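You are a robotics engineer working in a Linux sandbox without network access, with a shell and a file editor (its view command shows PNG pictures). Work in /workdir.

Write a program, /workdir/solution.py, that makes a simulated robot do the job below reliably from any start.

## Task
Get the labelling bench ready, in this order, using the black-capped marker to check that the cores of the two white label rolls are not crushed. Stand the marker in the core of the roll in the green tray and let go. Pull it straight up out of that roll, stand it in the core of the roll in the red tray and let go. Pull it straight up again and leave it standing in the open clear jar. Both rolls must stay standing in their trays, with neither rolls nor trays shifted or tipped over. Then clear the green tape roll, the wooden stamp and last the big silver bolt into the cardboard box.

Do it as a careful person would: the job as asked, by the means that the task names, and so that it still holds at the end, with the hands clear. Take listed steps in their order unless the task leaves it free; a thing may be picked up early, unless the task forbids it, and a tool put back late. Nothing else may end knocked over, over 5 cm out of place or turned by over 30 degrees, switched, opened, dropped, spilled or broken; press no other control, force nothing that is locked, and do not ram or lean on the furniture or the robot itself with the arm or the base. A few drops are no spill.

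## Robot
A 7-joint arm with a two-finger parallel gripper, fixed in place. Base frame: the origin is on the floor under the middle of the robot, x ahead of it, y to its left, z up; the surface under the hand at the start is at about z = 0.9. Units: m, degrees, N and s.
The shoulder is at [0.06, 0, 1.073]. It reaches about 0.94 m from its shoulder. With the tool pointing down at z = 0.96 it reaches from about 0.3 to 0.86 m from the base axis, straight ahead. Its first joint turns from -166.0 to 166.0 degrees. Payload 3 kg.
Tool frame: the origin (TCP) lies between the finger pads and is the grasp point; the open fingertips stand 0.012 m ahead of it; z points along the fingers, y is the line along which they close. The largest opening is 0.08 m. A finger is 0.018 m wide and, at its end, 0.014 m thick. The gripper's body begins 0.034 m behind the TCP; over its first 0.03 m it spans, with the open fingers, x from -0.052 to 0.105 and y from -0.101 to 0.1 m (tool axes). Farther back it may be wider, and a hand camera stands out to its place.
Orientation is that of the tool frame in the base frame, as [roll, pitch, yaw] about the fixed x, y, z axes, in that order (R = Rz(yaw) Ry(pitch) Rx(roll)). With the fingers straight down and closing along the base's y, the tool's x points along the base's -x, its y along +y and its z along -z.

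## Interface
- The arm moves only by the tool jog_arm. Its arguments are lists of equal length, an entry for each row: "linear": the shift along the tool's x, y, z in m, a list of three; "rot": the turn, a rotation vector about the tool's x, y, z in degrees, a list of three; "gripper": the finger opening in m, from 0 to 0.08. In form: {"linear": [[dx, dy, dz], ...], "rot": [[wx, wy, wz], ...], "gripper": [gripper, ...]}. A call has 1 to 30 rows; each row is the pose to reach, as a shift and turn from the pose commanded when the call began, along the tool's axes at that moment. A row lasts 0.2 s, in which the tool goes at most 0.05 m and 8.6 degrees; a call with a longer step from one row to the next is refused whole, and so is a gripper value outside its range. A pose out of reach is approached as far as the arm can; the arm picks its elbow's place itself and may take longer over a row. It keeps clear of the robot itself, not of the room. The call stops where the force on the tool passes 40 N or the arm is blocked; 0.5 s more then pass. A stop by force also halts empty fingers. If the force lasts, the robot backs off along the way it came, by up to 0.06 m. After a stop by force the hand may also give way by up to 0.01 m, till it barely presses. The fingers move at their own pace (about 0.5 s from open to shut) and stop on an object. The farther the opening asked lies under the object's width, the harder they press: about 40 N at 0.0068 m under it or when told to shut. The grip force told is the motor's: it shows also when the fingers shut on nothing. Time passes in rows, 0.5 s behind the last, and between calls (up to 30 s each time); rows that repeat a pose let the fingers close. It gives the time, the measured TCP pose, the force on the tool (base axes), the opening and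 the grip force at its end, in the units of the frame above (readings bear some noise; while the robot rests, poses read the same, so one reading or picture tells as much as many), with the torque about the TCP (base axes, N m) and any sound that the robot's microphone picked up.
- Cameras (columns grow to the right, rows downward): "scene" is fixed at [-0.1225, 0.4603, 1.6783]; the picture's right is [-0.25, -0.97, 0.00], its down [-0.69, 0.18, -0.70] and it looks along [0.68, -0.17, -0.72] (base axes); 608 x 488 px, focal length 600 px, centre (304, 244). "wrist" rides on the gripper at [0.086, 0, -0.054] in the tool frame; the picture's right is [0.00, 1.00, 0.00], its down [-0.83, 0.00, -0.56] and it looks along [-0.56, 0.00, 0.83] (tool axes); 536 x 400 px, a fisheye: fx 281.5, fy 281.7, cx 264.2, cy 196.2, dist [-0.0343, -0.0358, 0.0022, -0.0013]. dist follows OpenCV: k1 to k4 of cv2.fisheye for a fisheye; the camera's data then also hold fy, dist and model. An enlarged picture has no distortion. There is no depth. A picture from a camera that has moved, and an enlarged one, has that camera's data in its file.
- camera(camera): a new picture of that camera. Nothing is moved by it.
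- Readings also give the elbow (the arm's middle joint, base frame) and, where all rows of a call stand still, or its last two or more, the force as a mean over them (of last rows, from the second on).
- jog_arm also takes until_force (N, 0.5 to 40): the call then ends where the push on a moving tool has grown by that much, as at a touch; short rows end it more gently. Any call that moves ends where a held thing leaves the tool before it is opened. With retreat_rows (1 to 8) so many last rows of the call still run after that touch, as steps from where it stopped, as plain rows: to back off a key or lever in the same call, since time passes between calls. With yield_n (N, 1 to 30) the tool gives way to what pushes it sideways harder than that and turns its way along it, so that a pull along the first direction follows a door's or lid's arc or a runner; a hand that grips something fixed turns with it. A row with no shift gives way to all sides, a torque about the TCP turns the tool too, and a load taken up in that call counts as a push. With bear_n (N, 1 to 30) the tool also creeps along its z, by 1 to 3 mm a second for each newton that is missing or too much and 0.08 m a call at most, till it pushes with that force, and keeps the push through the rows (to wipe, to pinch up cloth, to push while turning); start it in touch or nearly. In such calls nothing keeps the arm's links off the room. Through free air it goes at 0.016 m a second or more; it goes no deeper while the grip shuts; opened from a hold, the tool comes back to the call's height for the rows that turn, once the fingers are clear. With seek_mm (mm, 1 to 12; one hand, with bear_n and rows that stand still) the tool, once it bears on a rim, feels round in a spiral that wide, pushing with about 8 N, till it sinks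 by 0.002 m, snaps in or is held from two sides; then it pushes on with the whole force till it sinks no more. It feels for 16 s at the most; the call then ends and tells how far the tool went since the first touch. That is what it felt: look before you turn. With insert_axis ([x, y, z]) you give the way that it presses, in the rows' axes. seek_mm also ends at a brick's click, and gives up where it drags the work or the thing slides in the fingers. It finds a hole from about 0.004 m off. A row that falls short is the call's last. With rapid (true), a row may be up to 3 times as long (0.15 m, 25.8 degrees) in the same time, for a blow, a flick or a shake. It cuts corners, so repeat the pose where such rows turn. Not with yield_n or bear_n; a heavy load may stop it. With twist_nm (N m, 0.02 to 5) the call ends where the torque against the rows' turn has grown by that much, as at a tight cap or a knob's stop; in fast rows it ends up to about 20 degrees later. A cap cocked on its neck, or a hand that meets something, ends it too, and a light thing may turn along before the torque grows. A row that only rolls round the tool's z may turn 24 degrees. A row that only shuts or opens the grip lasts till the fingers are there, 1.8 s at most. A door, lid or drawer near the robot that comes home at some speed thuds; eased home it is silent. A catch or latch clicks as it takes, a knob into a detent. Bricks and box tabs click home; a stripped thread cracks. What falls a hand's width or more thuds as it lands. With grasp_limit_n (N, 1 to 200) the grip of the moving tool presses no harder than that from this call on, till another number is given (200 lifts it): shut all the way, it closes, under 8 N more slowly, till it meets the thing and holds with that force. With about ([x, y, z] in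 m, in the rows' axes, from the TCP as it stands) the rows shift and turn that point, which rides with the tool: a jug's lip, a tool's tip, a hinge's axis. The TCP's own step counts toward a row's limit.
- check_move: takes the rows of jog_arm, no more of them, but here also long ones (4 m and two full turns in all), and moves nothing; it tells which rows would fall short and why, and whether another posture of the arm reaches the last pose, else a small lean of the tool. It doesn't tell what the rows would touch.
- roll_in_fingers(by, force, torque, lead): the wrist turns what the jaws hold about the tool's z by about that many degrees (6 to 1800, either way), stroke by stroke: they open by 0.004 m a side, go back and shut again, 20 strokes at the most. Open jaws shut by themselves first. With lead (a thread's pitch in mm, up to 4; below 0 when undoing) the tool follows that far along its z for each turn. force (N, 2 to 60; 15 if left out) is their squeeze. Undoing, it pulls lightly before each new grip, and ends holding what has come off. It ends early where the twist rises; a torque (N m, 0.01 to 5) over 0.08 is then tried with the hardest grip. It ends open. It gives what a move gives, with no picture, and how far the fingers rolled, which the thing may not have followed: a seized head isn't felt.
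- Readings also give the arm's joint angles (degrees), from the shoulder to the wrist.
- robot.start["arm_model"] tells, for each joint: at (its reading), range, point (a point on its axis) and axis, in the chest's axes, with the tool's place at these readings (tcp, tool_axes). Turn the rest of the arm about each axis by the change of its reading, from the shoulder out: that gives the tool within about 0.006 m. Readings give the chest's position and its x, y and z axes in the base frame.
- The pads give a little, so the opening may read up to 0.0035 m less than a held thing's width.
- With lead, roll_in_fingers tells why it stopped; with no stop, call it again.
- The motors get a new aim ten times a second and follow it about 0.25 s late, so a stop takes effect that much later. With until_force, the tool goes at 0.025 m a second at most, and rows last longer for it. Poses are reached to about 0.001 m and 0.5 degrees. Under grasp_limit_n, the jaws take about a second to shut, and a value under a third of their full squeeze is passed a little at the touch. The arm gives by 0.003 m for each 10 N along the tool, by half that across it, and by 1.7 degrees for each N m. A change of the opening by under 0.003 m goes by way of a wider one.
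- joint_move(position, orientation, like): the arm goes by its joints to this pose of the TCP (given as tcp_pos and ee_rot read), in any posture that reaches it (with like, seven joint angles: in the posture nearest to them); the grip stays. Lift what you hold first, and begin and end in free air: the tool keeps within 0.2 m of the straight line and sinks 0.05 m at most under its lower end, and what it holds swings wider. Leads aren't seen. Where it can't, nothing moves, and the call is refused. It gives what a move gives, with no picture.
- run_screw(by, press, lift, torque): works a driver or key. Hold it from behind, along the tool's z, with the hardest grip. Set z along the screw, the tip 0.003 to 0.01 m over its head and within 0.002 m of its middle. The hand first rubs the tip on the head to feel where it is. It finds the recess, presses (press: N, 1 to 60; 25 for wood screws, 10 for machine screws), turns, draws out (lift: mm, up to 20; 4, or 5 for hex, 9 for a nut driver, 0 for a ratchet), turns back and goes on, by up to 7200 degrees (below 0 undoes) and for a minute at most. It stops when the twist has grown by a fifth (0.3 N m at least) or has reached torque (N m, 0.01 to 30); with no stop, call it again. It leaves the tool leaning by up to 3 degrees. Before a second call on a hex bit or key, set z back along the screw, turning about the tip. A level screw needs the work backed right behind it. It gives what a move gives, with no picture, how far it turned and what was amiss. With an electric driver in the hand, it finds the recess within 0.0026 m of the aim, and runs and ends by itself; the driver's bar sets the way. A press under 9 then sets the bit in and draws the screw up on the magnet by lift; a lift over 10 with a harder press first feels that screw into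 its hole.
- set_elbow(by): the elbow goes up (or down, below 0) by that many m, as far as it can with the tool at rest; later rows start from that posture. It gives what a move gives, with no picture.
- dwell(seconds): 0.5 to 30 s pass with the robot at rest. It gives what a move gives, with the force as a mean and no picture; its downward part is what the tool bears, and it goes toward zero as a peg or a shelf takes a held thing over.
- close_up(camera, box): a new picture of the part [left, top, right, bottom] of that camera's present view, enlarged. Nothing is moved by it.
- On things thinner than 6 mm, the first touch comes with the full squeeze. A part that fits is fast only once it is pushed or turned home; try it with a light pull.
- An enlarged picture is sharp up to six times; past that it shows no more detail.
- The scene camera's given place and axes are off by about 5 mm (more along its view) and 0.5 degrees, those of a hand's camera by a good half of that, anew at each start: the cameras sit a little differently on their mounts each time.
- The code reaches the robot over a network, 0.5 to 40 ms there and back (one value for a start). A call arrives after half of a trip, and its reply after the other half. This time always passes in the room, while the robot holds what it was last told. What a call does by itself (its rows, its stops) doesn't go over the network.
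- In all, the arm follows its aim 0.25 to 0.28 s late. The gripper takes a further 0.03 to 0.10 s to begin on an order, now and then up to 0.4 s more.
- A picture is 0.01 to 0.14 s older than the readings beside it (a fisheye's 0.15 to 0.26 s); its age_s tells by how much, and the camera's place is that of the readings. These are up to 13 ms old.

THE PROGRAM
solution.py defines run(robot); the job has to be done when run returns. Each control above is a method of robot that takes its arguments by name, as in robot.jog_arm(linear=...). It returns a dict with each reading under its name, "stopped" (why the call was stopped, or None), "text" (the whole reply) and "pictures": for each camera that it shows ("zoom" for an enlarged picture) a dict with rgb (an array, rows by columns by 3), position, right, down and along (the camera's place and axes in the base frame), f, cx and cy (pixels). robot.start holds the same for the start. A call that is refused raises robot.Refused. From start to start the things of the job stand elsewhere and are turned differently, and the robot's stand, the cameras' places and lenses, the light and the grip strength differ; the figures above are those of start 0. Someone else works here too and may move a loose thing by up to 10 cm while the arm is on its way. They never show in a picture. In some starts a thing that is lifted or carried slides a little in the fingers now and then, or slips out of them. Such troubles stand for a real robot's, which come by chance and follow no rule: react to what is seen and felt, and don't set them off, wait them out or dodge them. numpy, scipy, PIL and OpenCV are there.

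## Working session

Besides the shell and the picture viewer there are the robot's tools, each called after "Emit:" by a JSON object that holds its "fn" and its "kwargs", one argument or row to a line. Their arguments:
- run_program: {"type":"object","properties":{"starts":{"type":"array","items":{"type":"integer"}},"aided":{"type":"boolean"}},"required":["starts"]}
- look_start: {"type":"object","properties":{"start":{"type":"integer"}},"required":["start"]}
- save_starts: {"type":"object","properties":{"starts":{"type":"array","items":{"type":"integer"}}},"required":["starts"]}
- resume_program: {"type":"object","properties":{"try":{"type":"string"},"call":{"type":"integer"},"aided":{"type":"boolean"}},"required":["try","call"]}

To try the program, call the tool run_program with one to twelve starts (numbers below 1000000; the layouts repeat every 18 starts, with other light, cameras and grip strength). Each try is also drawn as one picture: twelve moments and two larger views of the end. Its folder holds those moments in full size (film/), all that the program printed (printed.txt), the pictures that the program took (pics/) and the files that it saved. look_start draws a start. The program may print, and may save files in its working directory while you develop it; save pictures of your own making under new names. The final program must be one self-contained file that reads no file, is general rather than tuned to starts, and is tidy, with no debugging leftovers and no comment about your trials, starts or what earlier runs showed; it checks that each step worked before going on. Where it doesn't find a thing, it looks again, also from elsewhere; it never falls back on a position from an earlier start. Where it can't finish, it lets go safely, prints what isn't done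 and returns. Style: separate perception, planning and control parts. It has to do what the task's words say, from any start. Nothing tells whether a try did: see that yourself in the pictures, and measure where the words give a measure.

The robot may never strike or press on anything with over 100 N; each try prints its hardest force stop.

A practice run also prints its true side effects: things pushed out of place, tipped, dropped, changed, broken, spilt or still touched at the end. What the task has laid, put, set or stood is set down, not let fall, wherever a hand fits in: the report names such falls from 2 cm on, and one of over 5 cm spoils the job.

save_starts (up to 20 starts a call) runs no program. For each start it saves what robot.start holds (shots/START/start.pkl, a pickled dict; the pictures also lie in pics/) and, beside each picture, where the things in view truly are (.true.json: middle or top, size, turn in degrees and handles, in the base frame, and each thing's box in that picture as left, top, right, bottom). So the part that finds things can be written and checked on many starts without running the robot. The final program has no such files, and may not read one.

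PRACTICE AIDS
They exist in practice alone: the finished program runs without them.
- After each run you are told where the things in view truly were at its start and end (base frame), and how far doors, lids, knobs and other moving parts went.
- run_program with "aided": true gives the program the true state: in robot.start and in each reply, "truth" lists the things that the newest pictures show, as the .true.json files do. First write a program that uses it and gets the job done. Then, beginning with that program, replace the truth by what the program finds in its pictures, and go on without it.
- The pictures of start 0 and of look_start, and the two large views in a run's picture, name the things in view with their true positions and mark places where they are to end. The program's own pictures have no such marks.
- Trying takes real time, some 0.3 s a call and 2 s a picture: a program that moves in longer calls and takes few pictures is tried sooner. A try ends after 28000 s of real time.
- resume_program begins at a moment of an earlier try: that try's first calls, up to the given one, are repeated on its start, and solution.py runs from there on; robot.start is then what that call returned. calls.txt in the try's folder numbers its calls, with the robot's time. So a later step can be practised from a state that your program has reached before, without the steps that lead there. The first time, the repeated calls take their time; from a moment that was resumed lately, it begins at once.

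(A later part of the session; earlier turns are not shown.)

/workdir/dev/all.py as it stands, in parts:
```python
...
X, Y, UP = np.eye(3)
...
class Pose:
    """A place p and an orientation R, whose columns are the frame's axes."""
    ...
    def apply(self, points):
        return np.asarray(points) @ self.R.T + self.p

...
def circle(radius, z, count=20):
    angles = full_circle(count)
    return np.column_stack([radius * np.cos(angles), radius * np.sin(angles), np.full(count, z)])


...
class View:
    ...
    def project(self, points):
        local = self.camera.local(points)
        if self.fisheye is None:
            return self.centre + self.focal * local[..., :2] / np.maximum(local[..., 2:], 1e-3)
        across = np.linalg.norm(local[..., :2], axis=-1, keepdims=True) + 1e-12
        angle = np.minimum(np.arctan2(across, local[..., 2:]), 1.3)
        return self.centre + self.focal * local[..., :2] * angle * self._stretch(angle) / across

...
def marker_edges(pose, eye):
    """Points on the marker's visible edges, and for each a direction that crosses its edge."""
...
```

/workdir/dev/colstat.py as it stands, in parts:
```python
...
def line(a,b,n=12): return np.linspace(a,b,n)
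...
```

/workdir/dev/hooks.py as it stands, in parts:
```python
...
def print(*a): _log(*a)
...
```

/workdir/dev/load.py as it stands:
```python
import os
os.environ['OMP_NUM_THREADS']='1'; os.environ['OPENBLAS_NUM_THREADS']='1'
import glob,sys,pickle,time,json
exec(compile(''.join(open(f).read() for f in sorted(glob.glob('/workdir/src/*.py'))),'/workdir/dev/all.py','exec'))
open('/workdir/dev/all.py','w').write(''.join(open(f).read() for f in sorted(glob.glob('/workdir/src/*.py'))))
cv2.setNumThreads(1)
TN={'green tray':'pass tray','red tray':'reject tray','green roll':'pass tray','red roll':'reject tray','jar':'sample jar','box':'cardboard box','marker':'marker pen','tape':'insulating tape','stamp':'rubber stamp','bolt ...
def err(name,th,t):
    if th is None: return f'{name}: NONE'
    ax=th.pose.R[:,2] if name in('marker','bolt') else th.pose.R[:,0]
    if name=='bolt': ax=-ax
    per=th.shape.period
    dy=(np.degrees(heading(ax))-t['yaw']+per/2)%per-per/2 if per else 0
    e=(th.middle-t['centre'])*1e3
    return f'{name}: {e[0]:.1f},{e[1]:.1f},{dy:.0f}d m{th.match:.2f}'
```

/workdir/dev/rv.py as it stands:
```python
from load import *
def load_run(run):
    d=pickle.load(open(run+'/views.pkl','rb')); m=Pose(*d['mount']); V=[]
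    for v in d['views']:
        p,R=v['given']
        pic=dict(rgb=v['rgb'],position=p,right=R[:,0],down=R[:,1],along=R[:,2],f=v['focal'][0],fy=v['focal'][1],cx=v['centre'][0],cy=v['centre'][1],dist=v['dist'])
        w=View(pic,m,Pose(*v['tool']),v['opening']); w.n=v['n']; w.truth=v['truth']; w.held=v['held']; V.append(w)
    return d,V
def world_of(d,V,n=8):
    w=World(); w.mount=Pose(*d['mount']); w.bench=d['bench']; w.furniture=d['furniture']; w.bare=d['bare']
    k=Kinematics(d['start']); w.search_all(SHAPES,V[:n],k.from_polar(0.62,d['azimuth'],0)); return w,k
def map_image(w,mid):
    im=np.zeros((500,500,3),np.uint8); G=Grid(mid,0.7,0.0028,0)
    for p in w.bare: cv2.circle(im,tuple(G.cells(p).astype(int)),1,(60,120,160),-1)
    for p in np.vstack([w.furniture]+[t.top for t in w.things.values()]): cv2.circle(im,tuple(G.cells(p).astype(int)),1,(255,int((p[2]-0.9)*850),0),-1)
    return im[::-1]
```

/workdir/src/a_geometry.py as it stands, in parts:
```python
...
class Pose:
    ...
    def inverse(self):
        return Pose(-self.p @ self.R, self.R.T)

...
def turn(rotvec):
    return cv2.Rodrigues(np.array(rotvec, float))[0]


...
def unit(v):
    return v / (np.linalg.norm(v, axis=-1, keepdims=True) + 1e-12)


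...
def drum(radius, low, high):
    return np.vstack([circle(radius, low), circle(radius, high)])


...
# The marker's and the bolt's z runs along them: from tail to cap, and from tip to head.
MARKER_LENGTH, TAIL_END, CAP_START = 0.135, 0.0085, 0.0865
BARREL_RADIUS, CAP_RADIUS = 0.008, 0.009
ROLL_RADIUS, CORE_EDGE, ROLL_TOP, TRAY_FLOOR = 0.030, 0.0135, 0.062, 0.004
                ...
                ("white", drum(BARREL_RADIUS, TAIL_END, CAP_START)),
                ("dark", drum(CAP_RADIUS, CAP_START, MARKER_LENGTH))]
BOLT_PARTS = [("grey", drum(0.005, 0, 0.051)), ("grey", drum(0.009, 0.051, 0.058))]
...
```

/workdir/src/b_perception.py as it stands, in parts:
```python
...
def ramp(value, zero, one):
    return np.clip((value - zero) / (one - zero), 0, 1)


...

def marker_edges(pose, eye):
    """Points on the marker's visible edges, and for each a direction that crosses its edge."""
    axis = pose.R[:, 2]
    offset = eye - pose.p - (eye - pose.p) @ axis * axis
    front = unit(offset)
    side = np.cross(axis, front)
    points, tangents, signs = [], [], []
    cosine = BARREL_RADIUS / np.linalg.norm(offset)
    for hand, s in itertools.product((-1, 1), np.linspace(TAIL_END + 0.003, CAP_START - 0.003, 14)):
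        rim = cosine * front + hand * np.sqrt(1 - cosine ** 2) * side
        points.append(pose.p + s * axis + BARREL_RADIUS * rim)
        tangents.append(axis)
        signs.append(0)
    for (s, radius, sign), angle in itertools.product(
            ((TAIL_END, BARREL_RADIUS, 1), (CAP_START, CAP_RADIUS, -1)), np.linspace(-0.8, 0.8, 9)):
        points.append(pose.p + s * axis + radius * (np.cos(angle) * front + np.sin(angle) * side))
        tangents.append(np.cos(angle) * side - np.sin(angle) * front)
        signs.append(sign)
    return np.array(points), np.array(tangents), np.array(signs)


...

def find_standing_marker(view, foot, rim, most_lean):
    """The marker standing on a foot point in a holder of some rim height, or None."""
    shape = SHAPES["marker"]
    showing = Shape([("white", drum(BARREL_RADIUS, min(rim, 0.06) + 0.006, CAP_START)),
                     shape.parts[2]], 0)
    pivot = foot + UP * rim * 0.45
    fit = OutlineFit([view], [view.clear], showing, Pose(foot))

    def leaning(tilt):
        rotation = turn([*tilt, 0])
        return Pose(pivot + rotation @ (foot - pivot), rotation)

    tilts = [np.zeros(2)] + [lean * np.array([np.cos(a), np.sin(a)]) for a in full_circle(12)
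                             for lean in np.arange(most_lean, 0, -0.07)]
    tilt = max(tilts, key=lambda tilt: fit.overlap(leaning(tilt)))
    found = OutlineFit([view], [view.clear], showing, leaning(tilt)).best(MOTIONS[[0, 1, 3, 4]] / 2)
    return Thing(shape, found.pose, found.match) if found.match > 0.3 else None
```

View /workdir/runs/007_start0/film.png

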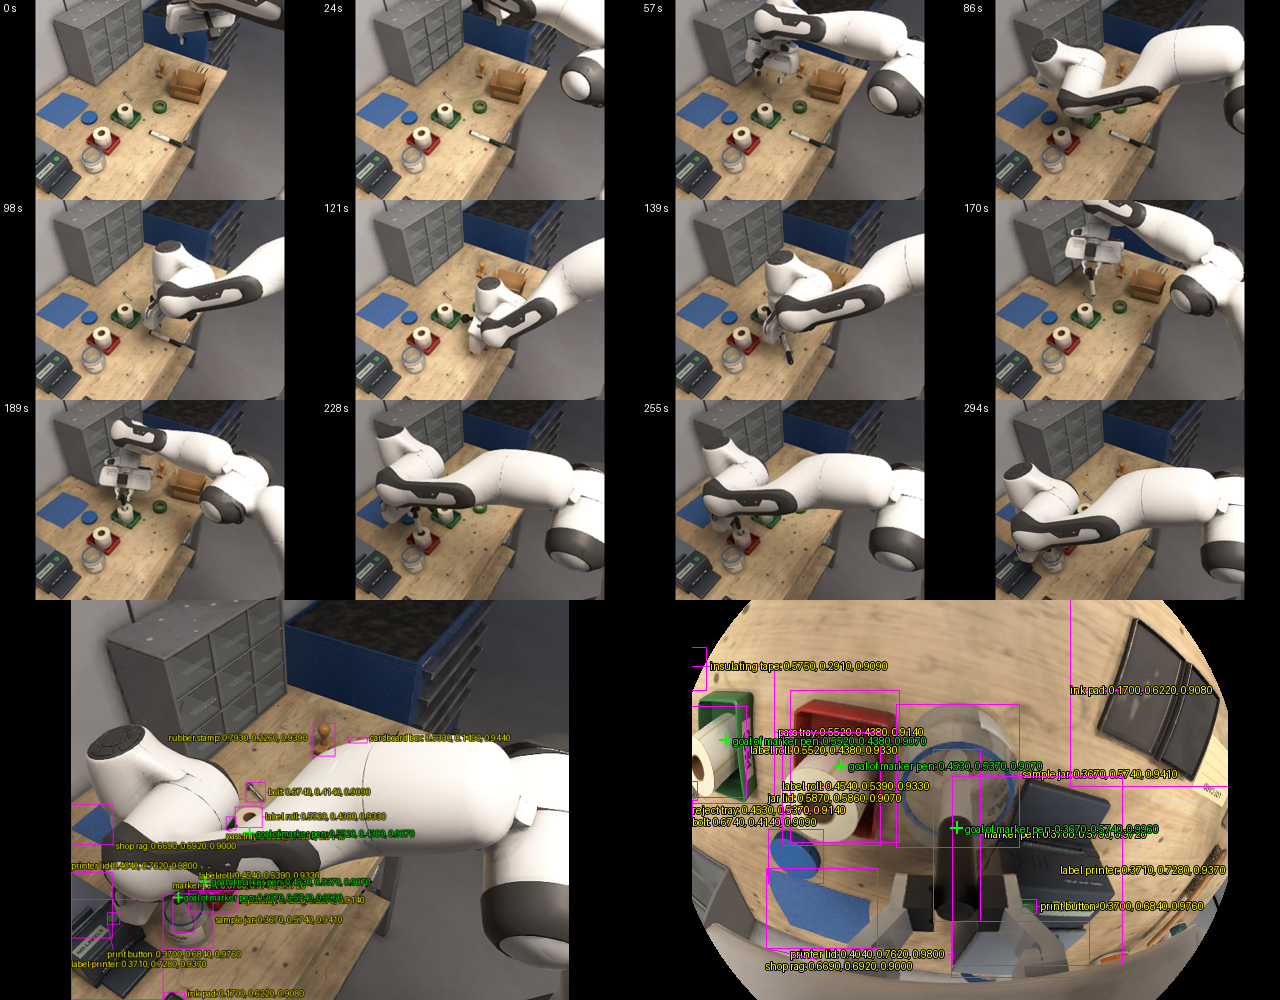

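```bash
cd /workdir && sed -n 46,53p runs/007_start0/calls.txt | cut -c1-420; cat > dev/t3.py <<'E'
from rv import *
d,V=load_run(sys.argv[1]); ns=list(map(int,sys.argv[2:]))
print([v.n for v in V])
out=[]
for v in V:
    if v.n not in ns: continue
    t=v.truth['marker pen']; print(v.n,t)
    S=3; im=cv2.resize(v.rgb[...,::-1],None,fx=S,fy=S,interpolation=cv2.INTER_CUBIC)
    pose=Pose(np.array(t['centre'])-UP*0.0675)
    px=v.project(marker_edges(pose,v.camera.p)[0])
    for p in px: cv2.circle(im,tuple(((p+.5)*S-.5).round().astype(int)),1,(0,0,255),-1)
    for p in v.project(pose.apply(circle(.009,.135))): cv2.circle(im,tuple(((p+.5)*S-.5).round().astype(int)),1,(0,255,0),-1)
    c=int(px[:,0].mean()*S); out.append(im[330:1150,max(0,c-200):max(0,c-200)+400])
cv2.imwrite('/workdir/pics/a.png',np.hstack(out))
E
cd dev && python3 t3.py ../runs/007_start0 80 94 98 108 119
```

```text
46 122.4 s jog_arm
47 125.1 s jog_arm
48 129.1 s jog_arm
49 129.9 s jog_arm
50 131.4 s jog_arm
51 132.4 s jog_arm
52 138.6 s jog_arm
53 139.6 s dwell
[3, 6, 9, 12, 15, 18, 21, 24, 28, 32, 36, 54, 58, 69, 72, 74, 80, 94, 97, 108, 111, 113, 119, 125, 135, 138, 149, 153, 155, 161, 167]
80 {'name': 'marker pen', 'centre': [0.549, 0.441, 1.039], 'size': [0.135, 0.02, 0.018], 'yaw': 146.0, 'tilt': 87, 'foot_top_z': [0.971, 1.107]}
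94 {'name': 'marker pen', 'centre': [0.552, 0.438, 0.971], 'size': [0.135, 0.02, 0.018], 'yaw': 158.0, 'tilt': 90, 'foot_top_z': [0.904, 1.039]}
108 {'name': 'marker pen', 'centre': [0.552, 0.438, 1.049], 'size': [0.135, 0.02, 0.018], 'yaw': 151.0, 'tilt': 90, 'foot_top_z': [0.982, 1.117]}
119 {'name': 'marker pen', 'centre': [0.458, 0.542, 1.03], 'size': [0.135, 0.02, 0.018], 'yaw': 58.0, 'tilt': 90, 'foot_top_z': [0.963, 1.098]}
```

View /workdir/pics/a.png

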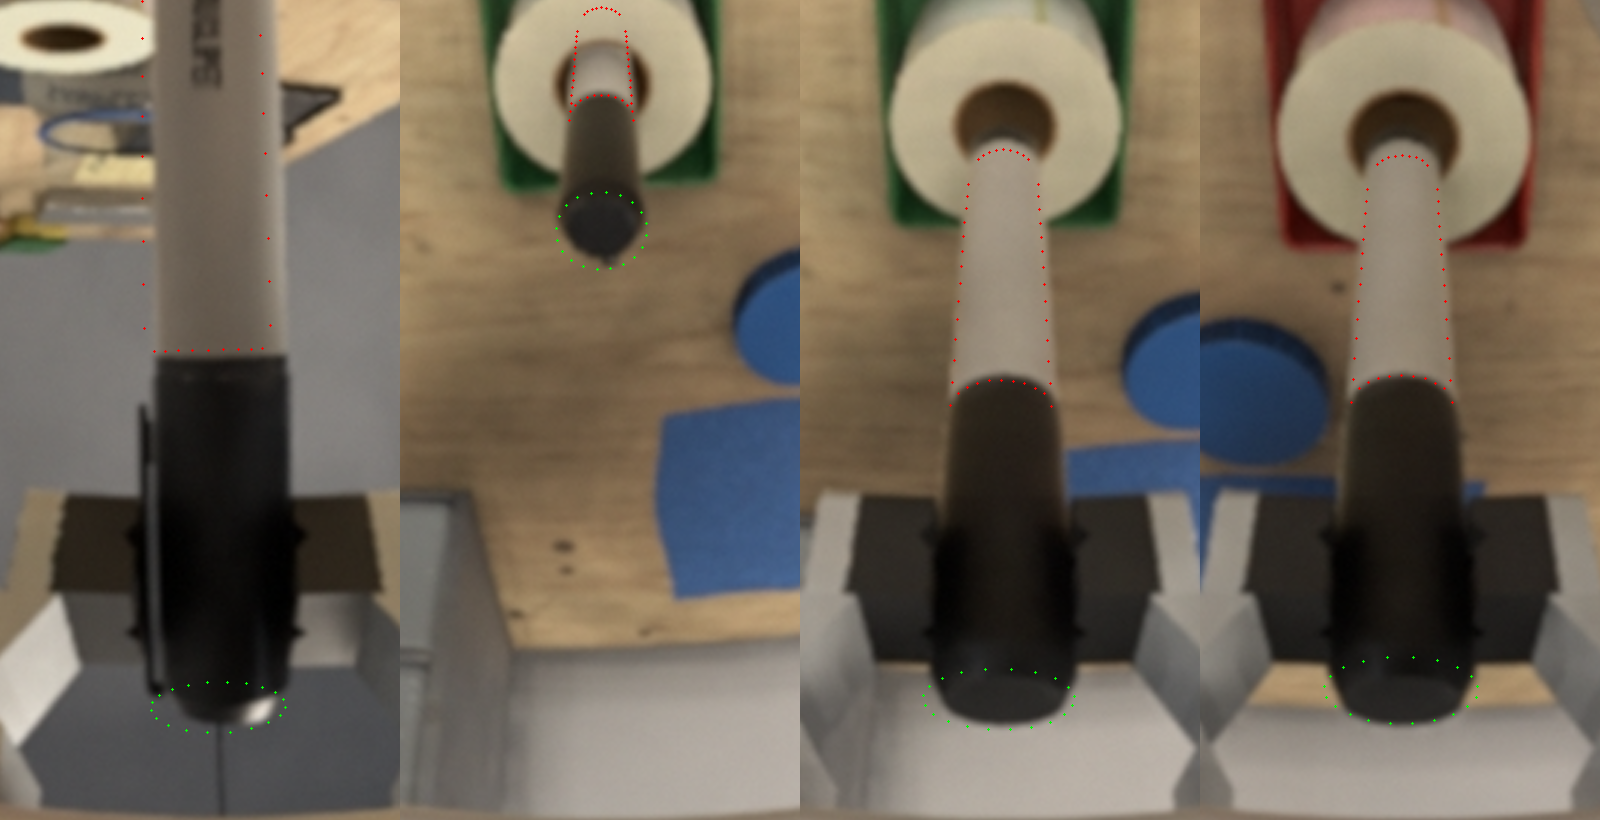

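```bash
cd /workdir && cat > dev/t3.py <<'E'
from rv import *
import rv,load
d,V=load_run(sys.argv[1]); ns=list(map(int,sys.argv[2:]))
# rectified pictures of the lying marker
out=[]
for v in V:
    if v.n not in ns: continue
    t=v.truth['marker pen']; c=np.array(t['centre']); a=np.radians(t['yaw']); ax=np.array([np.cos(a),np.sin(a),0]); sd=np.cross(UP,ax)
    s,u=np.meshgrid(np.arange(-0.075,0.075,0.0001),np.arange(-0.015,0.015,0.0001))
    P=c+s[...,None]*ax+u[...,None]*sd
    im=cv2.remap(v.rgb[...,::-1],v.project(P).astype(np.float32),None,cv2.INTER_CUBIC)
    for k in range(0,136,5): cv2.line(im,(75+k*10,0),(75+k*10,10+10*(k%10==0)),(0,0,255))
    for r in (-90,-80,80,90): im[150+r,::10]=(0,255,0)
    print(v.n,t,(v.camera.p-c)@np.column_stack([ax,sd,UP])); out.append(im)
cv2.imwrite('/workdir/pics/a.png',np.vstack(out))
E
cd dev && python3 t3.py ../runs/007_start0 32 36 58
```

```text
32 {'name': 'marker pen', 'centre': [0.41, 0.31, 0.909], 'size': [0.135, 0.02, 0.018], 'yaw': -132.0, 'tilt': 0, 'foot_top_z': [0.9, 0.918]} [ 0.08841673 -0.00858679  0.1861376 ]
36 {'name': 'marker pen', 'centre': [0.41, 0.31, 0.909], 'size': [0.135, 0.02, 0.018], 'yaw': -132.0, 'tilt': 0, 'foot_top_z': [0.9, 0.918]} [-0.08279522  0.00275271  0.15382939]
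58 {'name': 'marker pen', 'centre': [0.387, 0.387, 0.909], 'size': [0.135, 0.02, 0.018], 'yaw': -177.0, 'tilt': 0, 'foot_top_z': [0.9, 0.918]} [0.01407984 0.00154787 0.19953117]
```

View /workdir/pics/a.png

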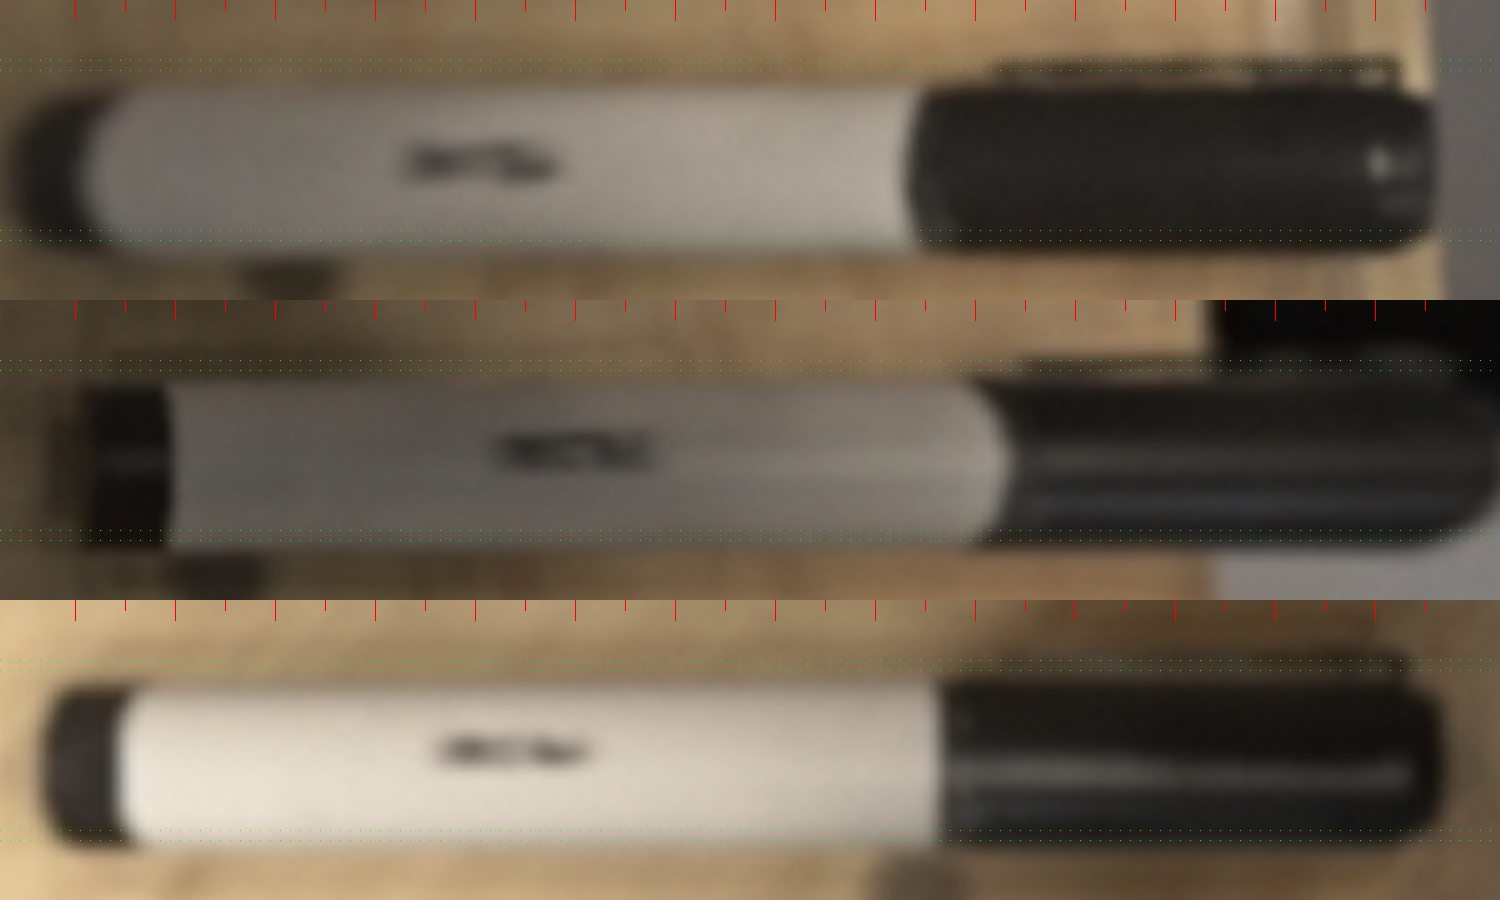

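```bash
cd /workdir && python3 - <<'E'
p='src/a_geometry.py'; s=open(p).read()
s=s.replace("""MARKER_LENGTH, TAIL_END, CAP_START = 0.135, 0.0085, 0.0865
BARREL_RADIUS, CAP_RADIUS = 0.008, 0.009""","""MARKER_LENGTH, TAIL_END, CAP_START = 0.135, 0.008, 0.0865
BARREL_RADIUS, CAP_RADIUS, CAP_END_RADIUS = 0.0083, 0.0086, 0.0068""")
s=s.replace("""("dark", drum(CAP_RADIUS, CAP_START, MARKER_LENGTH))]""","""("dark", np.vstack([drum(CAP_RADIUS, CAP_START, MARKER_LENGTH - 0.007),
                                    circle(CAP_END_RADIUS, MARKER_LENGTH)]))]""")
open(p,'w').write(s)
p='src/b_perception.py'; s=open(p).read()
a=s.index('def marker_edges'); b=s.index('def find_standing_marker')
s=s[:a]+'''SIDE, TAIL_JOINT, CAP_JOINT, CAP_END = range(4)


def marker_edges(pose, eye):
    """Points on the marker's visible edges, the way across each to its lighter side, and its kind."""
    axis = pose.R[:, 2]
    offset = eye - pose.p - (eye - pose.p) @ axis * axis
    front = unit(offset)
    side = np.cross(axis, front)
    edges = []
    cosine = BARREL_RADIUS / np.linalg.norm(offset)
    for hand, s in itertools.product((-1, 1), np.linspace(TAIL_END + 0.003, CAP_START - 0.003, 14)):
        rim = cosine * front + hand * np.sqrt(1 - cosine ** 2) * side
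        edges.append((pose.p + s * axis + BARREL_RADIUS * rim, axis, -rim, SIDE))
    end_in_sight = (eye - pose.p) @ axis > MARKER_LENGTH
    rings = ((TAIL_END, BARREL_RADIUS, 1, TAIL_JOINT), (CAP_START, CAP_RADIUS, -1, CAP_JOINT),
             (MARKER_LENGTH, CAP_END_RADIUS * (-1 if end_in_sight else 1), 1, CAP_END))
    for (s, radius, lighter, kind), angle in itertools.product(rings, np.linspace(-0.7, 0.7, 9)):
        edges.append((pose.p + s * axis + radius * (np.cos(angle) * front + np.sin(angle) * side),
                      np.cos(angle) * side - np.sin(angle) * front, lighter * axis, kind))
    return [np.array(column) for column in zip(*edges)]


def snap_to_edges(view, image, pose, reach):
    """Where the picture shows the marker's edges: pixels, normals and each edge's strength."""
    points, tangents, across, kinds = marker_edges(pose, view.camera.p)
    pixels = view.project(points)
    normals = unit(view.project(points + 1e-4 * tangents) - pixels) @ [[0, 1], [-1, 0]]
    normals[np.sum(normals * (view.project(points + 1e-4 * across) - pixels), axis=1) < 0] *= -1
    steps = np.arange(-reach, reach + 0.1, 0.25)
    samples = (pixels[:, None] + steps[:, None] * normals[:, None])[..., ::-1].transpose(2, 0, 1)
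    slopes = np.gradient([map_coordinates(channel, samples, order=1, mode="nearest")
                          for channel in image], 0.25, axis=2)
    strength = np.where(kinds[:, None] == SIDE, np.linalg.norm(slopes, axis=0),
                        np.maximum(slopes.sum(0), 0)) * np.exp(-0.3 * (steps / reach) ** 2)
    near_peak = np.maximum(strength - 0.7 * strength.max(1, keepdims=True), 0)
    near_peak *= np.abs(steps - steps[strength.argmax(1), None]) < 2
    shifts = near_peak @ steps / (near_peak.sum(1) + 1e-9)
    return pixels + shifts[:, None] * normals, normals, ramp(strength.max(1), 2, 8)


def fit_marker(view, held, slip):
    """The held marker's pose near where it sat, and the share of its edges that are borne out.

    slip is a first guess of its shift and turn in the fingers, along and about its own axes.
    """
    image = np.moveaxis(cv2.GaussianBlur(view.rgb.astype(np.float32), (0, 0), 0.8), 2, 0)
    kinds = marker_edges(held, X)[3]
    # Beside the slip, the unknowns hold how many pixels the blur moves each kind of edge.
    usual = np.array([0.002, 0.001, 0.004, 0.03, 0.2, 0.03] + [0.3, 0.5, 0.5, 1.0])

    def slipped(x):
        return view.tool @ Pose(x[:3], turn(x[3:6])) @ held

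    def misses(x):
        points = marker_edges(slipped(x), view.camera.p)[0]
        return np.sum((view.project(points) - edges) * normals, axis=1) - x[6:][kinds]

    def residuals(x):
        damped = trust * misses(x) * 6 / reach
        return np.append(np.sign(damped) * np.sqrt(np.log1p(damped ** 2)), x / usual)

    x = np.append(slip, np.zeros(4))
    for reach in (14, 7, 4, 3):
        edges, normals, trust = snap_to_edges(view, image, slipped(x), reach)
        x = least_squares(residuals, x, x_scale=usual, max_nfev=12).x
    borne_out = (np.abs(misses(x)) < 1) & (trust > 0.5)
    return (view.tool.inverse() @ slipped(x),
            np.mean([borne_out[kinds == kind].mean() for kind in range(4)]))


def find_held_marker(view, held):
    """Where the marker sits in the tool frame, starting from where it sat; None if not seen."""
    fits = []
    for pivot, slide in itertools.product((0, -0.2, 0.2, -0.45, 0.45), (0, -0.008, 0.008, -0.016)):
        axis = turn(Y * pivot) @ held.R[:, 2]
        fits.append(fit_marker(view, held, np.append(slide * axis, Y * pivot)))
        if fits[-1][1] > 0.85:
            break
    pose, share = max(fits, key=lambda fit: fit[1])
    return pose if share > 0.55 else None


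'''+s[b:]
s=s.replace("    slip is a first guess of its shift and turn in the fingers, along and about its own axes.","    slip is a first guess of its shift and turn since then, in the tool frame.")
open(p,'w').write(s)
E
cat > dev/t4.py <<'E'
from rv import *
import load
for run in sys.argv[1:]:
  d,V=load_run(run); last=None
  for v in V:
    if not v.held or v.held[0]!='marker' or 'marker pen' not in v.truth: continue
    t=v.truth['marker pen']; held=Pose(v.held[1],v.held[2])
    if last is not None and last[0]>v.n-12: held=last[1]
    t0=time.time(); pose,share=fit_marker(v,held,np.zeros(6)); last=(v.n,pose)
    w=v.tool@pose; e=(w.apply(UP*0.0675)-t['centre'])@v.tool.R*1e3
    a=np.radians(t['yaw']); b=np.radians(t['tilt'])
    print(v.n,(held.p*1e3).round(1),'->',(pose.p*1e3).round(1),pose.R[:,2].round(3),'share %.2f'%share,'err(tool)',e.round(1),'tilt %.1f'%np.degrees(np.arcsin(w.R[2,2])),t['tilt'],'foot err %.1f'%((w.p[2]-t['foot_top_z'][0])*1e3),round(time.time()-t0,2))
E
cd dev && python3 t4.py ../runs/007_start0
```

```text
69 [86.8 -0.  76.9] -> [86.7 -0.8 78.1] [-0.776  0.018 -0.63 ] share 0.99 err(tool) [ 1.2  1.9 -1. ] tilt 1.2 0 foot err 9.2 0.59
72 [86.7 -0.8 78.1] -> [85.2 -0.9 78.5] [-0.774  0.029 -0.632] share 0.84 err(tool) [-0.5  2.5 -0.2] tilt 87.3 86 foot err 1.1 0.91
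74 [85.2 -0.9 78.5] -> [85.2 -0.9 78.4] [-0.775  0.029 -0.631] share 0.84 err(tool) [-0.5  2.6 -0.1] tilt 87.2 86 foot err 1.1 0.84
80 [85.2 -0.9 78.4] -> [85.1 -1.1 78.6] [-0.776  0.031 -0.631] share 0.83 err(tool) [-0.7  2.1 -0.1] tilt 88.3 87 foot err 1.2 0.96
108 [-12.  -0. 120.] -> [ -1.3  -0.3 119.7] [ 0.003  0.002 -1.   ] share 0.95 err(tool) [ 2.8  0.4 -1.6] tilt 89.8 90 foot err 1.1 0.53
111 [ -1.3  -0.3 119.7] -> [ -1.4  -0.  119.4] [ 0.004  0.001 -1.   ] share 0.98 err(tool) [ 2.5  0.3 -2.3] tilt 89.0 90 foot err 1.8 0.41
113 [ -1.4  -0.  119.4] -> [ -1.5  -0.  119.4] [ 0.004  0.    -1.   ] share 0.98 err(tool) [ 2.5  0.3 -2.3] tilt 89.0 90 foot err 1.8 0.41
119 [ -1.5  -0.  119.4] -> [ -1.5  -0.2 119.5] [ 0.005  0.001 -1.   ] share 0.92 err(tool) [ 3.  0. -2.] tilt 88.6 90 foot err 1.6 0.49
125 [ -1.5  -0.2 119.5] -> [ -1.1  -0.7 119.5] [ 0.003  0.002 -1.   ] share 0.92 err(tool) [ 3.3 -0.7 -1.9] tilt 88.9 90 foot err 1.4 0.56
149 [ -9.8  -0.  120.3] -> [  3.3   0.4 121.6] [ 0.034 -0.004 -0.999] share 0.85 err(tool) [ 10.1   0.4 -13.8] tilt 88.2 90 foot err 14.3 1.05
153 [  3.3   0.4 121.6] -> [-1.400e+00  1.000e-01  1.311e+02] [ 0.026 -0.    -1.   ] share 0.98 err(tool) [ 5.1  0.2 -4.7] tilt 88.7 90 foot err 4.2 0.67
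155 [-1.400e+00  1.000e-01  1.311e+02] -> [-1.800e+00  1.000e-01  1.329e+02] [ 0.012  0.    -1.   ] share 0.98 err(tool) [ 3.7  0.2 -2.8] tilt 89.5 90 foot err 2.3 0.58
161 [-1.800e+00  1.000e-01  1.329e+02] -> [ -2.    0.2 133.4] [ 0.007 -0.001 -1.   ] share 0.98 err(tool) [ 3.   0.2 -2.3] tilt 89.0 90 foot err 2.9 0.38
167 [ -2.    0.2 133.4] -> [ -2.2   0.3 133.4] [ 0.008  0.    -1.   ] share 0.98 err(tool) [ 3.   0.5 -2. ] tilt 89.6 90 foot err 2.5 0.47
```

```bash
cd /workdir && python3 - <<'E'
p='src/b_perception.py'; s=open(p).read()
a=s.index('SIDE, TAIL_JOINT'); b=s.index('def find_standing_marker')
s=s[:a]+'''SIDE, TAIL_JOINT, CAP_JOINT, CAP_END = range(4)
EDGE_KINDS = np.repeat([SIDE, TAIL_JOINT, CAP_JOINT, CAP_END], [28, 9, 9, 9])


def marker_edges(pose, eye):
    """Points on the marker's visible edges, the edges' directions and their lighter sides."""
    axis = pose.R[:, 2]
    offset = eye - pose.p - (eye - pose.p) @ axis * axis
    front = unit(offset)
    side = np.cross(axis, front)
    horizon = np.arccos(min(1, BARREL_RADIUS / np.linalg.norm(offset)))
    end_in_sight = (eye - pose.p) @ axis > MARKER_LENGTH
    arc = np.linspace(-0.7, 0.7, 9)
    angles = np.concatenate([np.repeat([-horizon, horizon], 14), arc, arc, arc + np.pi * end_in_sight])
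    along = np.concatenate([np.tile(np.linspace(TAIL_END + 0.003, CAP_START - 0.003, 14), 2),
                            np.repeat([TAIL_END, CAP_START, MARKER_LENGTH], 9)])
    radii = np.array([BARREL_RADIUS, BARREL_RADIUS, CAP_RADIUS, CAP_END_RADIUS])[EDGE_KINDS]
    outward = np.outer(np.cos(angles), front) + np.outer(np.sin(angles), side)
    around = np.outer(np.cos(angles), side) - np.outer(np.sin(angles), front)
    on_side = (EDGE_KINDS == SIDE)[:, None]
    lighter = np.outer(np.where(EDGE_KINDS == CAP_JOINT, -1, 1), axis)
    return (pose.p + np.outer(along, axis) + radii[:, None] * outward,
            np.where(on_side, axis, around), np.where(on_side, -outward, lighter))


def snap_to_edges(view, image, pose, reach):
    """Where the picture shows the marker's edges: pixels, normals and each edge's strength."""
    points, tangents, lighter = marker_edges(pose, view.camera.p)
    pixels = view.project(points)
    normals = unit(view.project(points + 1e-4 * tangents) - pixels) @ [[0, 1], [-1, 0]]
    normals[np.sum(normals * (view.project(points + 1e-4 * lighter) - pixels), axis=1) < 0] *= -1
    steps = np.arange(-reach, reach + 0.1, 0.25)
    samples = (pixels[:, None] + steps[:, None] * normals[:, None])[..., ::-1].transpose(2, 0, 1)
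    slopes = np.gradient([map_coordinates(channel, samples, order=1, mode="nearest")
                          for channel in image], 0.25, axis=2)
    strength = np.where(EDGE_KINDS[:, None] == SIDE, np.linalg.norm(slopes, axis=0),
                        np.maximum(slopes.sum(0), 0)) * np.exp(-0.3 * (steps / reach) ** 2)
    near_peak = np.maximum(strength - 0.7 * strength.max(1, keepdims=True), 0)
    near_peak *= np.abs(steps - steps[strength.argmax(1), None]) < 2
    shifts = near_peak @ steps / (near_peak.sum(1) + 1e-9)
    return pixels + shifts[:, None] * normals, normals, ramp(strength.max(1), 2, 8)


def fit_marker(view, held, slide, pivot):
    """The held marker's pose, and the share of its edges that the picture bears out.

    The fit begins where it sat, slid along itself and pivoted between the pads by so much.
    """
    image = np.moveaxis(cv2.GaussianBlur(view.rgb.astype(np.float32), (0, 0), 0.8), 2, 0)
    axis = held.R[:, 2]
    shifts = np.array([np.cross(Y, axis), Y, axis])
    # The unknowns: three shifts, three turns, and how far the blur moves each kind of edge.
    # A marker that hangs straight from the fingers can hardly shift across itself.
    usual = np.array([0.0015 + 0.008 * abs(axis[0]), 0.001, 0.02, 0.03, 0.3, 0.03, 0.3, 0.5, 0.5, 1])

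    def slipped(x):
        return Pose(x[:3] @ shifts, turn(x[3:6])) @ held

    def misses(x):
        points = marker_edges(view.tool @ slipped(x), view.camera.p)[0]
        return np.sum((view.project(points) - edges) * normals, axis=1) - x[6:][EDGE_KINDS]

    def residuals(x):
        scaled = trust * misses(x) * 4 / reach
        return np.append(np.sign(scaled) * np.sqrt(np.log1p(scaled ** 2)), x / usual)

    x = np.array([0, 0, slide, 0, pivot, 0, 0, 0, 0, 0], float)
    for reach in (12, 6, 3, 3):
        edges, normals, trust = snap_to_edges(view, image, view.tool @ slipped(x), reach)
        x = least_squares(residuals, x, x_scale=usual, max_nfev=10).x
    borne_out = (np.abs(misses(x)) < 1) & (trust > 0.5)
    share = np.mean([borne_out[EDGE_KINDS == kind].mean() for kind in range(4)])
    return slipped(x), share - 0.005 * np.sum((x / usual) ** 2)


def find_held_marker(view, held):
    """Where the marker sits in the tool frame, starting from where it sat; None if not seen."""
    fits = []
    for pivot in (0, -0.15, 0.15, -0.35, 0.35, -0.6, 0.6):
        fits += [fit_marker(view, held, slide, pivot) for slide in (0, -0.008, -0.016, -0.024, 0.008)]
        pose, share = max(fits, key=lambda fit: fit[1])
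        if share > 0.7:
            break
    return pose if share > 0.5 else None


'''+s[b:]
open(p,'w').write(s)
p='dev/t4.py'; s=open(p).read()
s=s.replace("pose,share=fit_marker(v,held,np.zeros(6))","pose=find_held_marker(v,held); share=fit_marker(v,pose,0,0)[1]")
s="import numpy; numpy.set_printoptions(suppress=True)\n"+s
open(p,'w').write(s)
E
cd dev && python3 t4.py ../runs/007_start0
```

```text
69 [86.8 -0.  76.9] -> [86.4 -0.7 79.5] [-0.762  0.017 -0.648] share 0.99 err(tool) [ 2.   1.8 -0.7] tilt 2.5 0 foot err 7.8 1.89
72 [86.4 -0.7 79.5] -> [85.2 -0.9 78.5] [-0.775  0.028 -0.631] share 0.89 err(tool) [-0.5  2.5 -0.1] tilt 87.3 86 foot err 1.1 2.24
74 [85.2 -0.9 78.5] -> [85.7 -0.9 78.2] [-0.801  0.028 -0.598] share 0.89 err(tool) [-1.8  2.6  1.9] tilt 84.9 86 foot err 0.9 2.13
80 [85.7 -0.9 78.2] -> [85.6 -1.1 78.2] [-0.803  0.03  -0.595] share 0.88 err(tool) [-2.1  2.   1.9] tilt 85.7 87 foot err 1.0 2.24
108 [-12.  -0. 120.] -> [ -1.   -0.2 119. ] [ 0.005  0.002 -1.   ] share 0.94 err(tool) [ 3.3  0.4 -2.3] tilt 89.7 90 foot err 1.8 1.64
111 [ -1.   -0.2 119. ] -> [ -1.5   0.  119.2] [ 0.005  0.    -1.   ] share 0.98 err(tool) [ 2.6  0.3 -2.4] tilt 89.1 90 foot err 2.0 1.58
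113 [ -1.5   0.  119.2] -> [ -1.5   0.  119.4] [ 0.004  0.    -1.   ] share 0.98 err(tool) [ 2.5  0.3 -2.3] tilt 89.0 90 foot err 1.8 1.71
119 [ -1.5   0.  119.4] -> [ -1.5  -0.2 119.5] [ 0.004  0.001 -1.   ] share 0.92 err(tool) [ 2.9  0.  -2. ] tilt 88.5 90 foot err 1.6 1.66
125 [ -1.5  -0.2 119.5] -> [ -1.1  -0.7 119.5] [ 0.003  0.002 -1.   ] share 0.92 err(tool) [ 3.3 -0.7 -1.8] tilt 88.9 90 foot err 1.4 1.58
149 [ -9.8  -0.  120.3] -> [ -2.3   0.4 134.2] [ 0.003 -0.003 -1.   ] share 0.91 err(tool) [ 2.4  0.4 -1.2] tilt 89.9 90 foot err 1.7 1.66
153 [ -2.3   0.4 134.2] -> [ -2.2   0.1 134.2] [ 0.002  0.    -1.   ] share 0.97 err(tool) [ 2.7  0.2 -1.6] tilt 89.9 90 foot err 1.1 2.17
155 [ -2.2   0.1 134.2] -> [ -2.2   0.1 134.1] [ 0.002  0.    -1.   ] share 0.98 err(tool) [ 2.7  0.2 -1.6] tilt 89.9 90 foot err 1.1 1.81
161 [ -2.2   0.1 134.1] -> [ -2.2   0.2 133.9] [ 0.003 -0.001 -1.   ] share 0.98 err(tool) [ 2.6  0.2 -1.8] tilt 88.7 90 foot err 2.4 2.15
167 [ -2.2   0.2 133.9] -> [ -2.3   0.3 133.7] [ 0.005 -0.    -1.   ] share 0.98 err(tool) [ 2.7  0.5 -1.6] tilt 89.5 90 foot err 2.2 2.04
```

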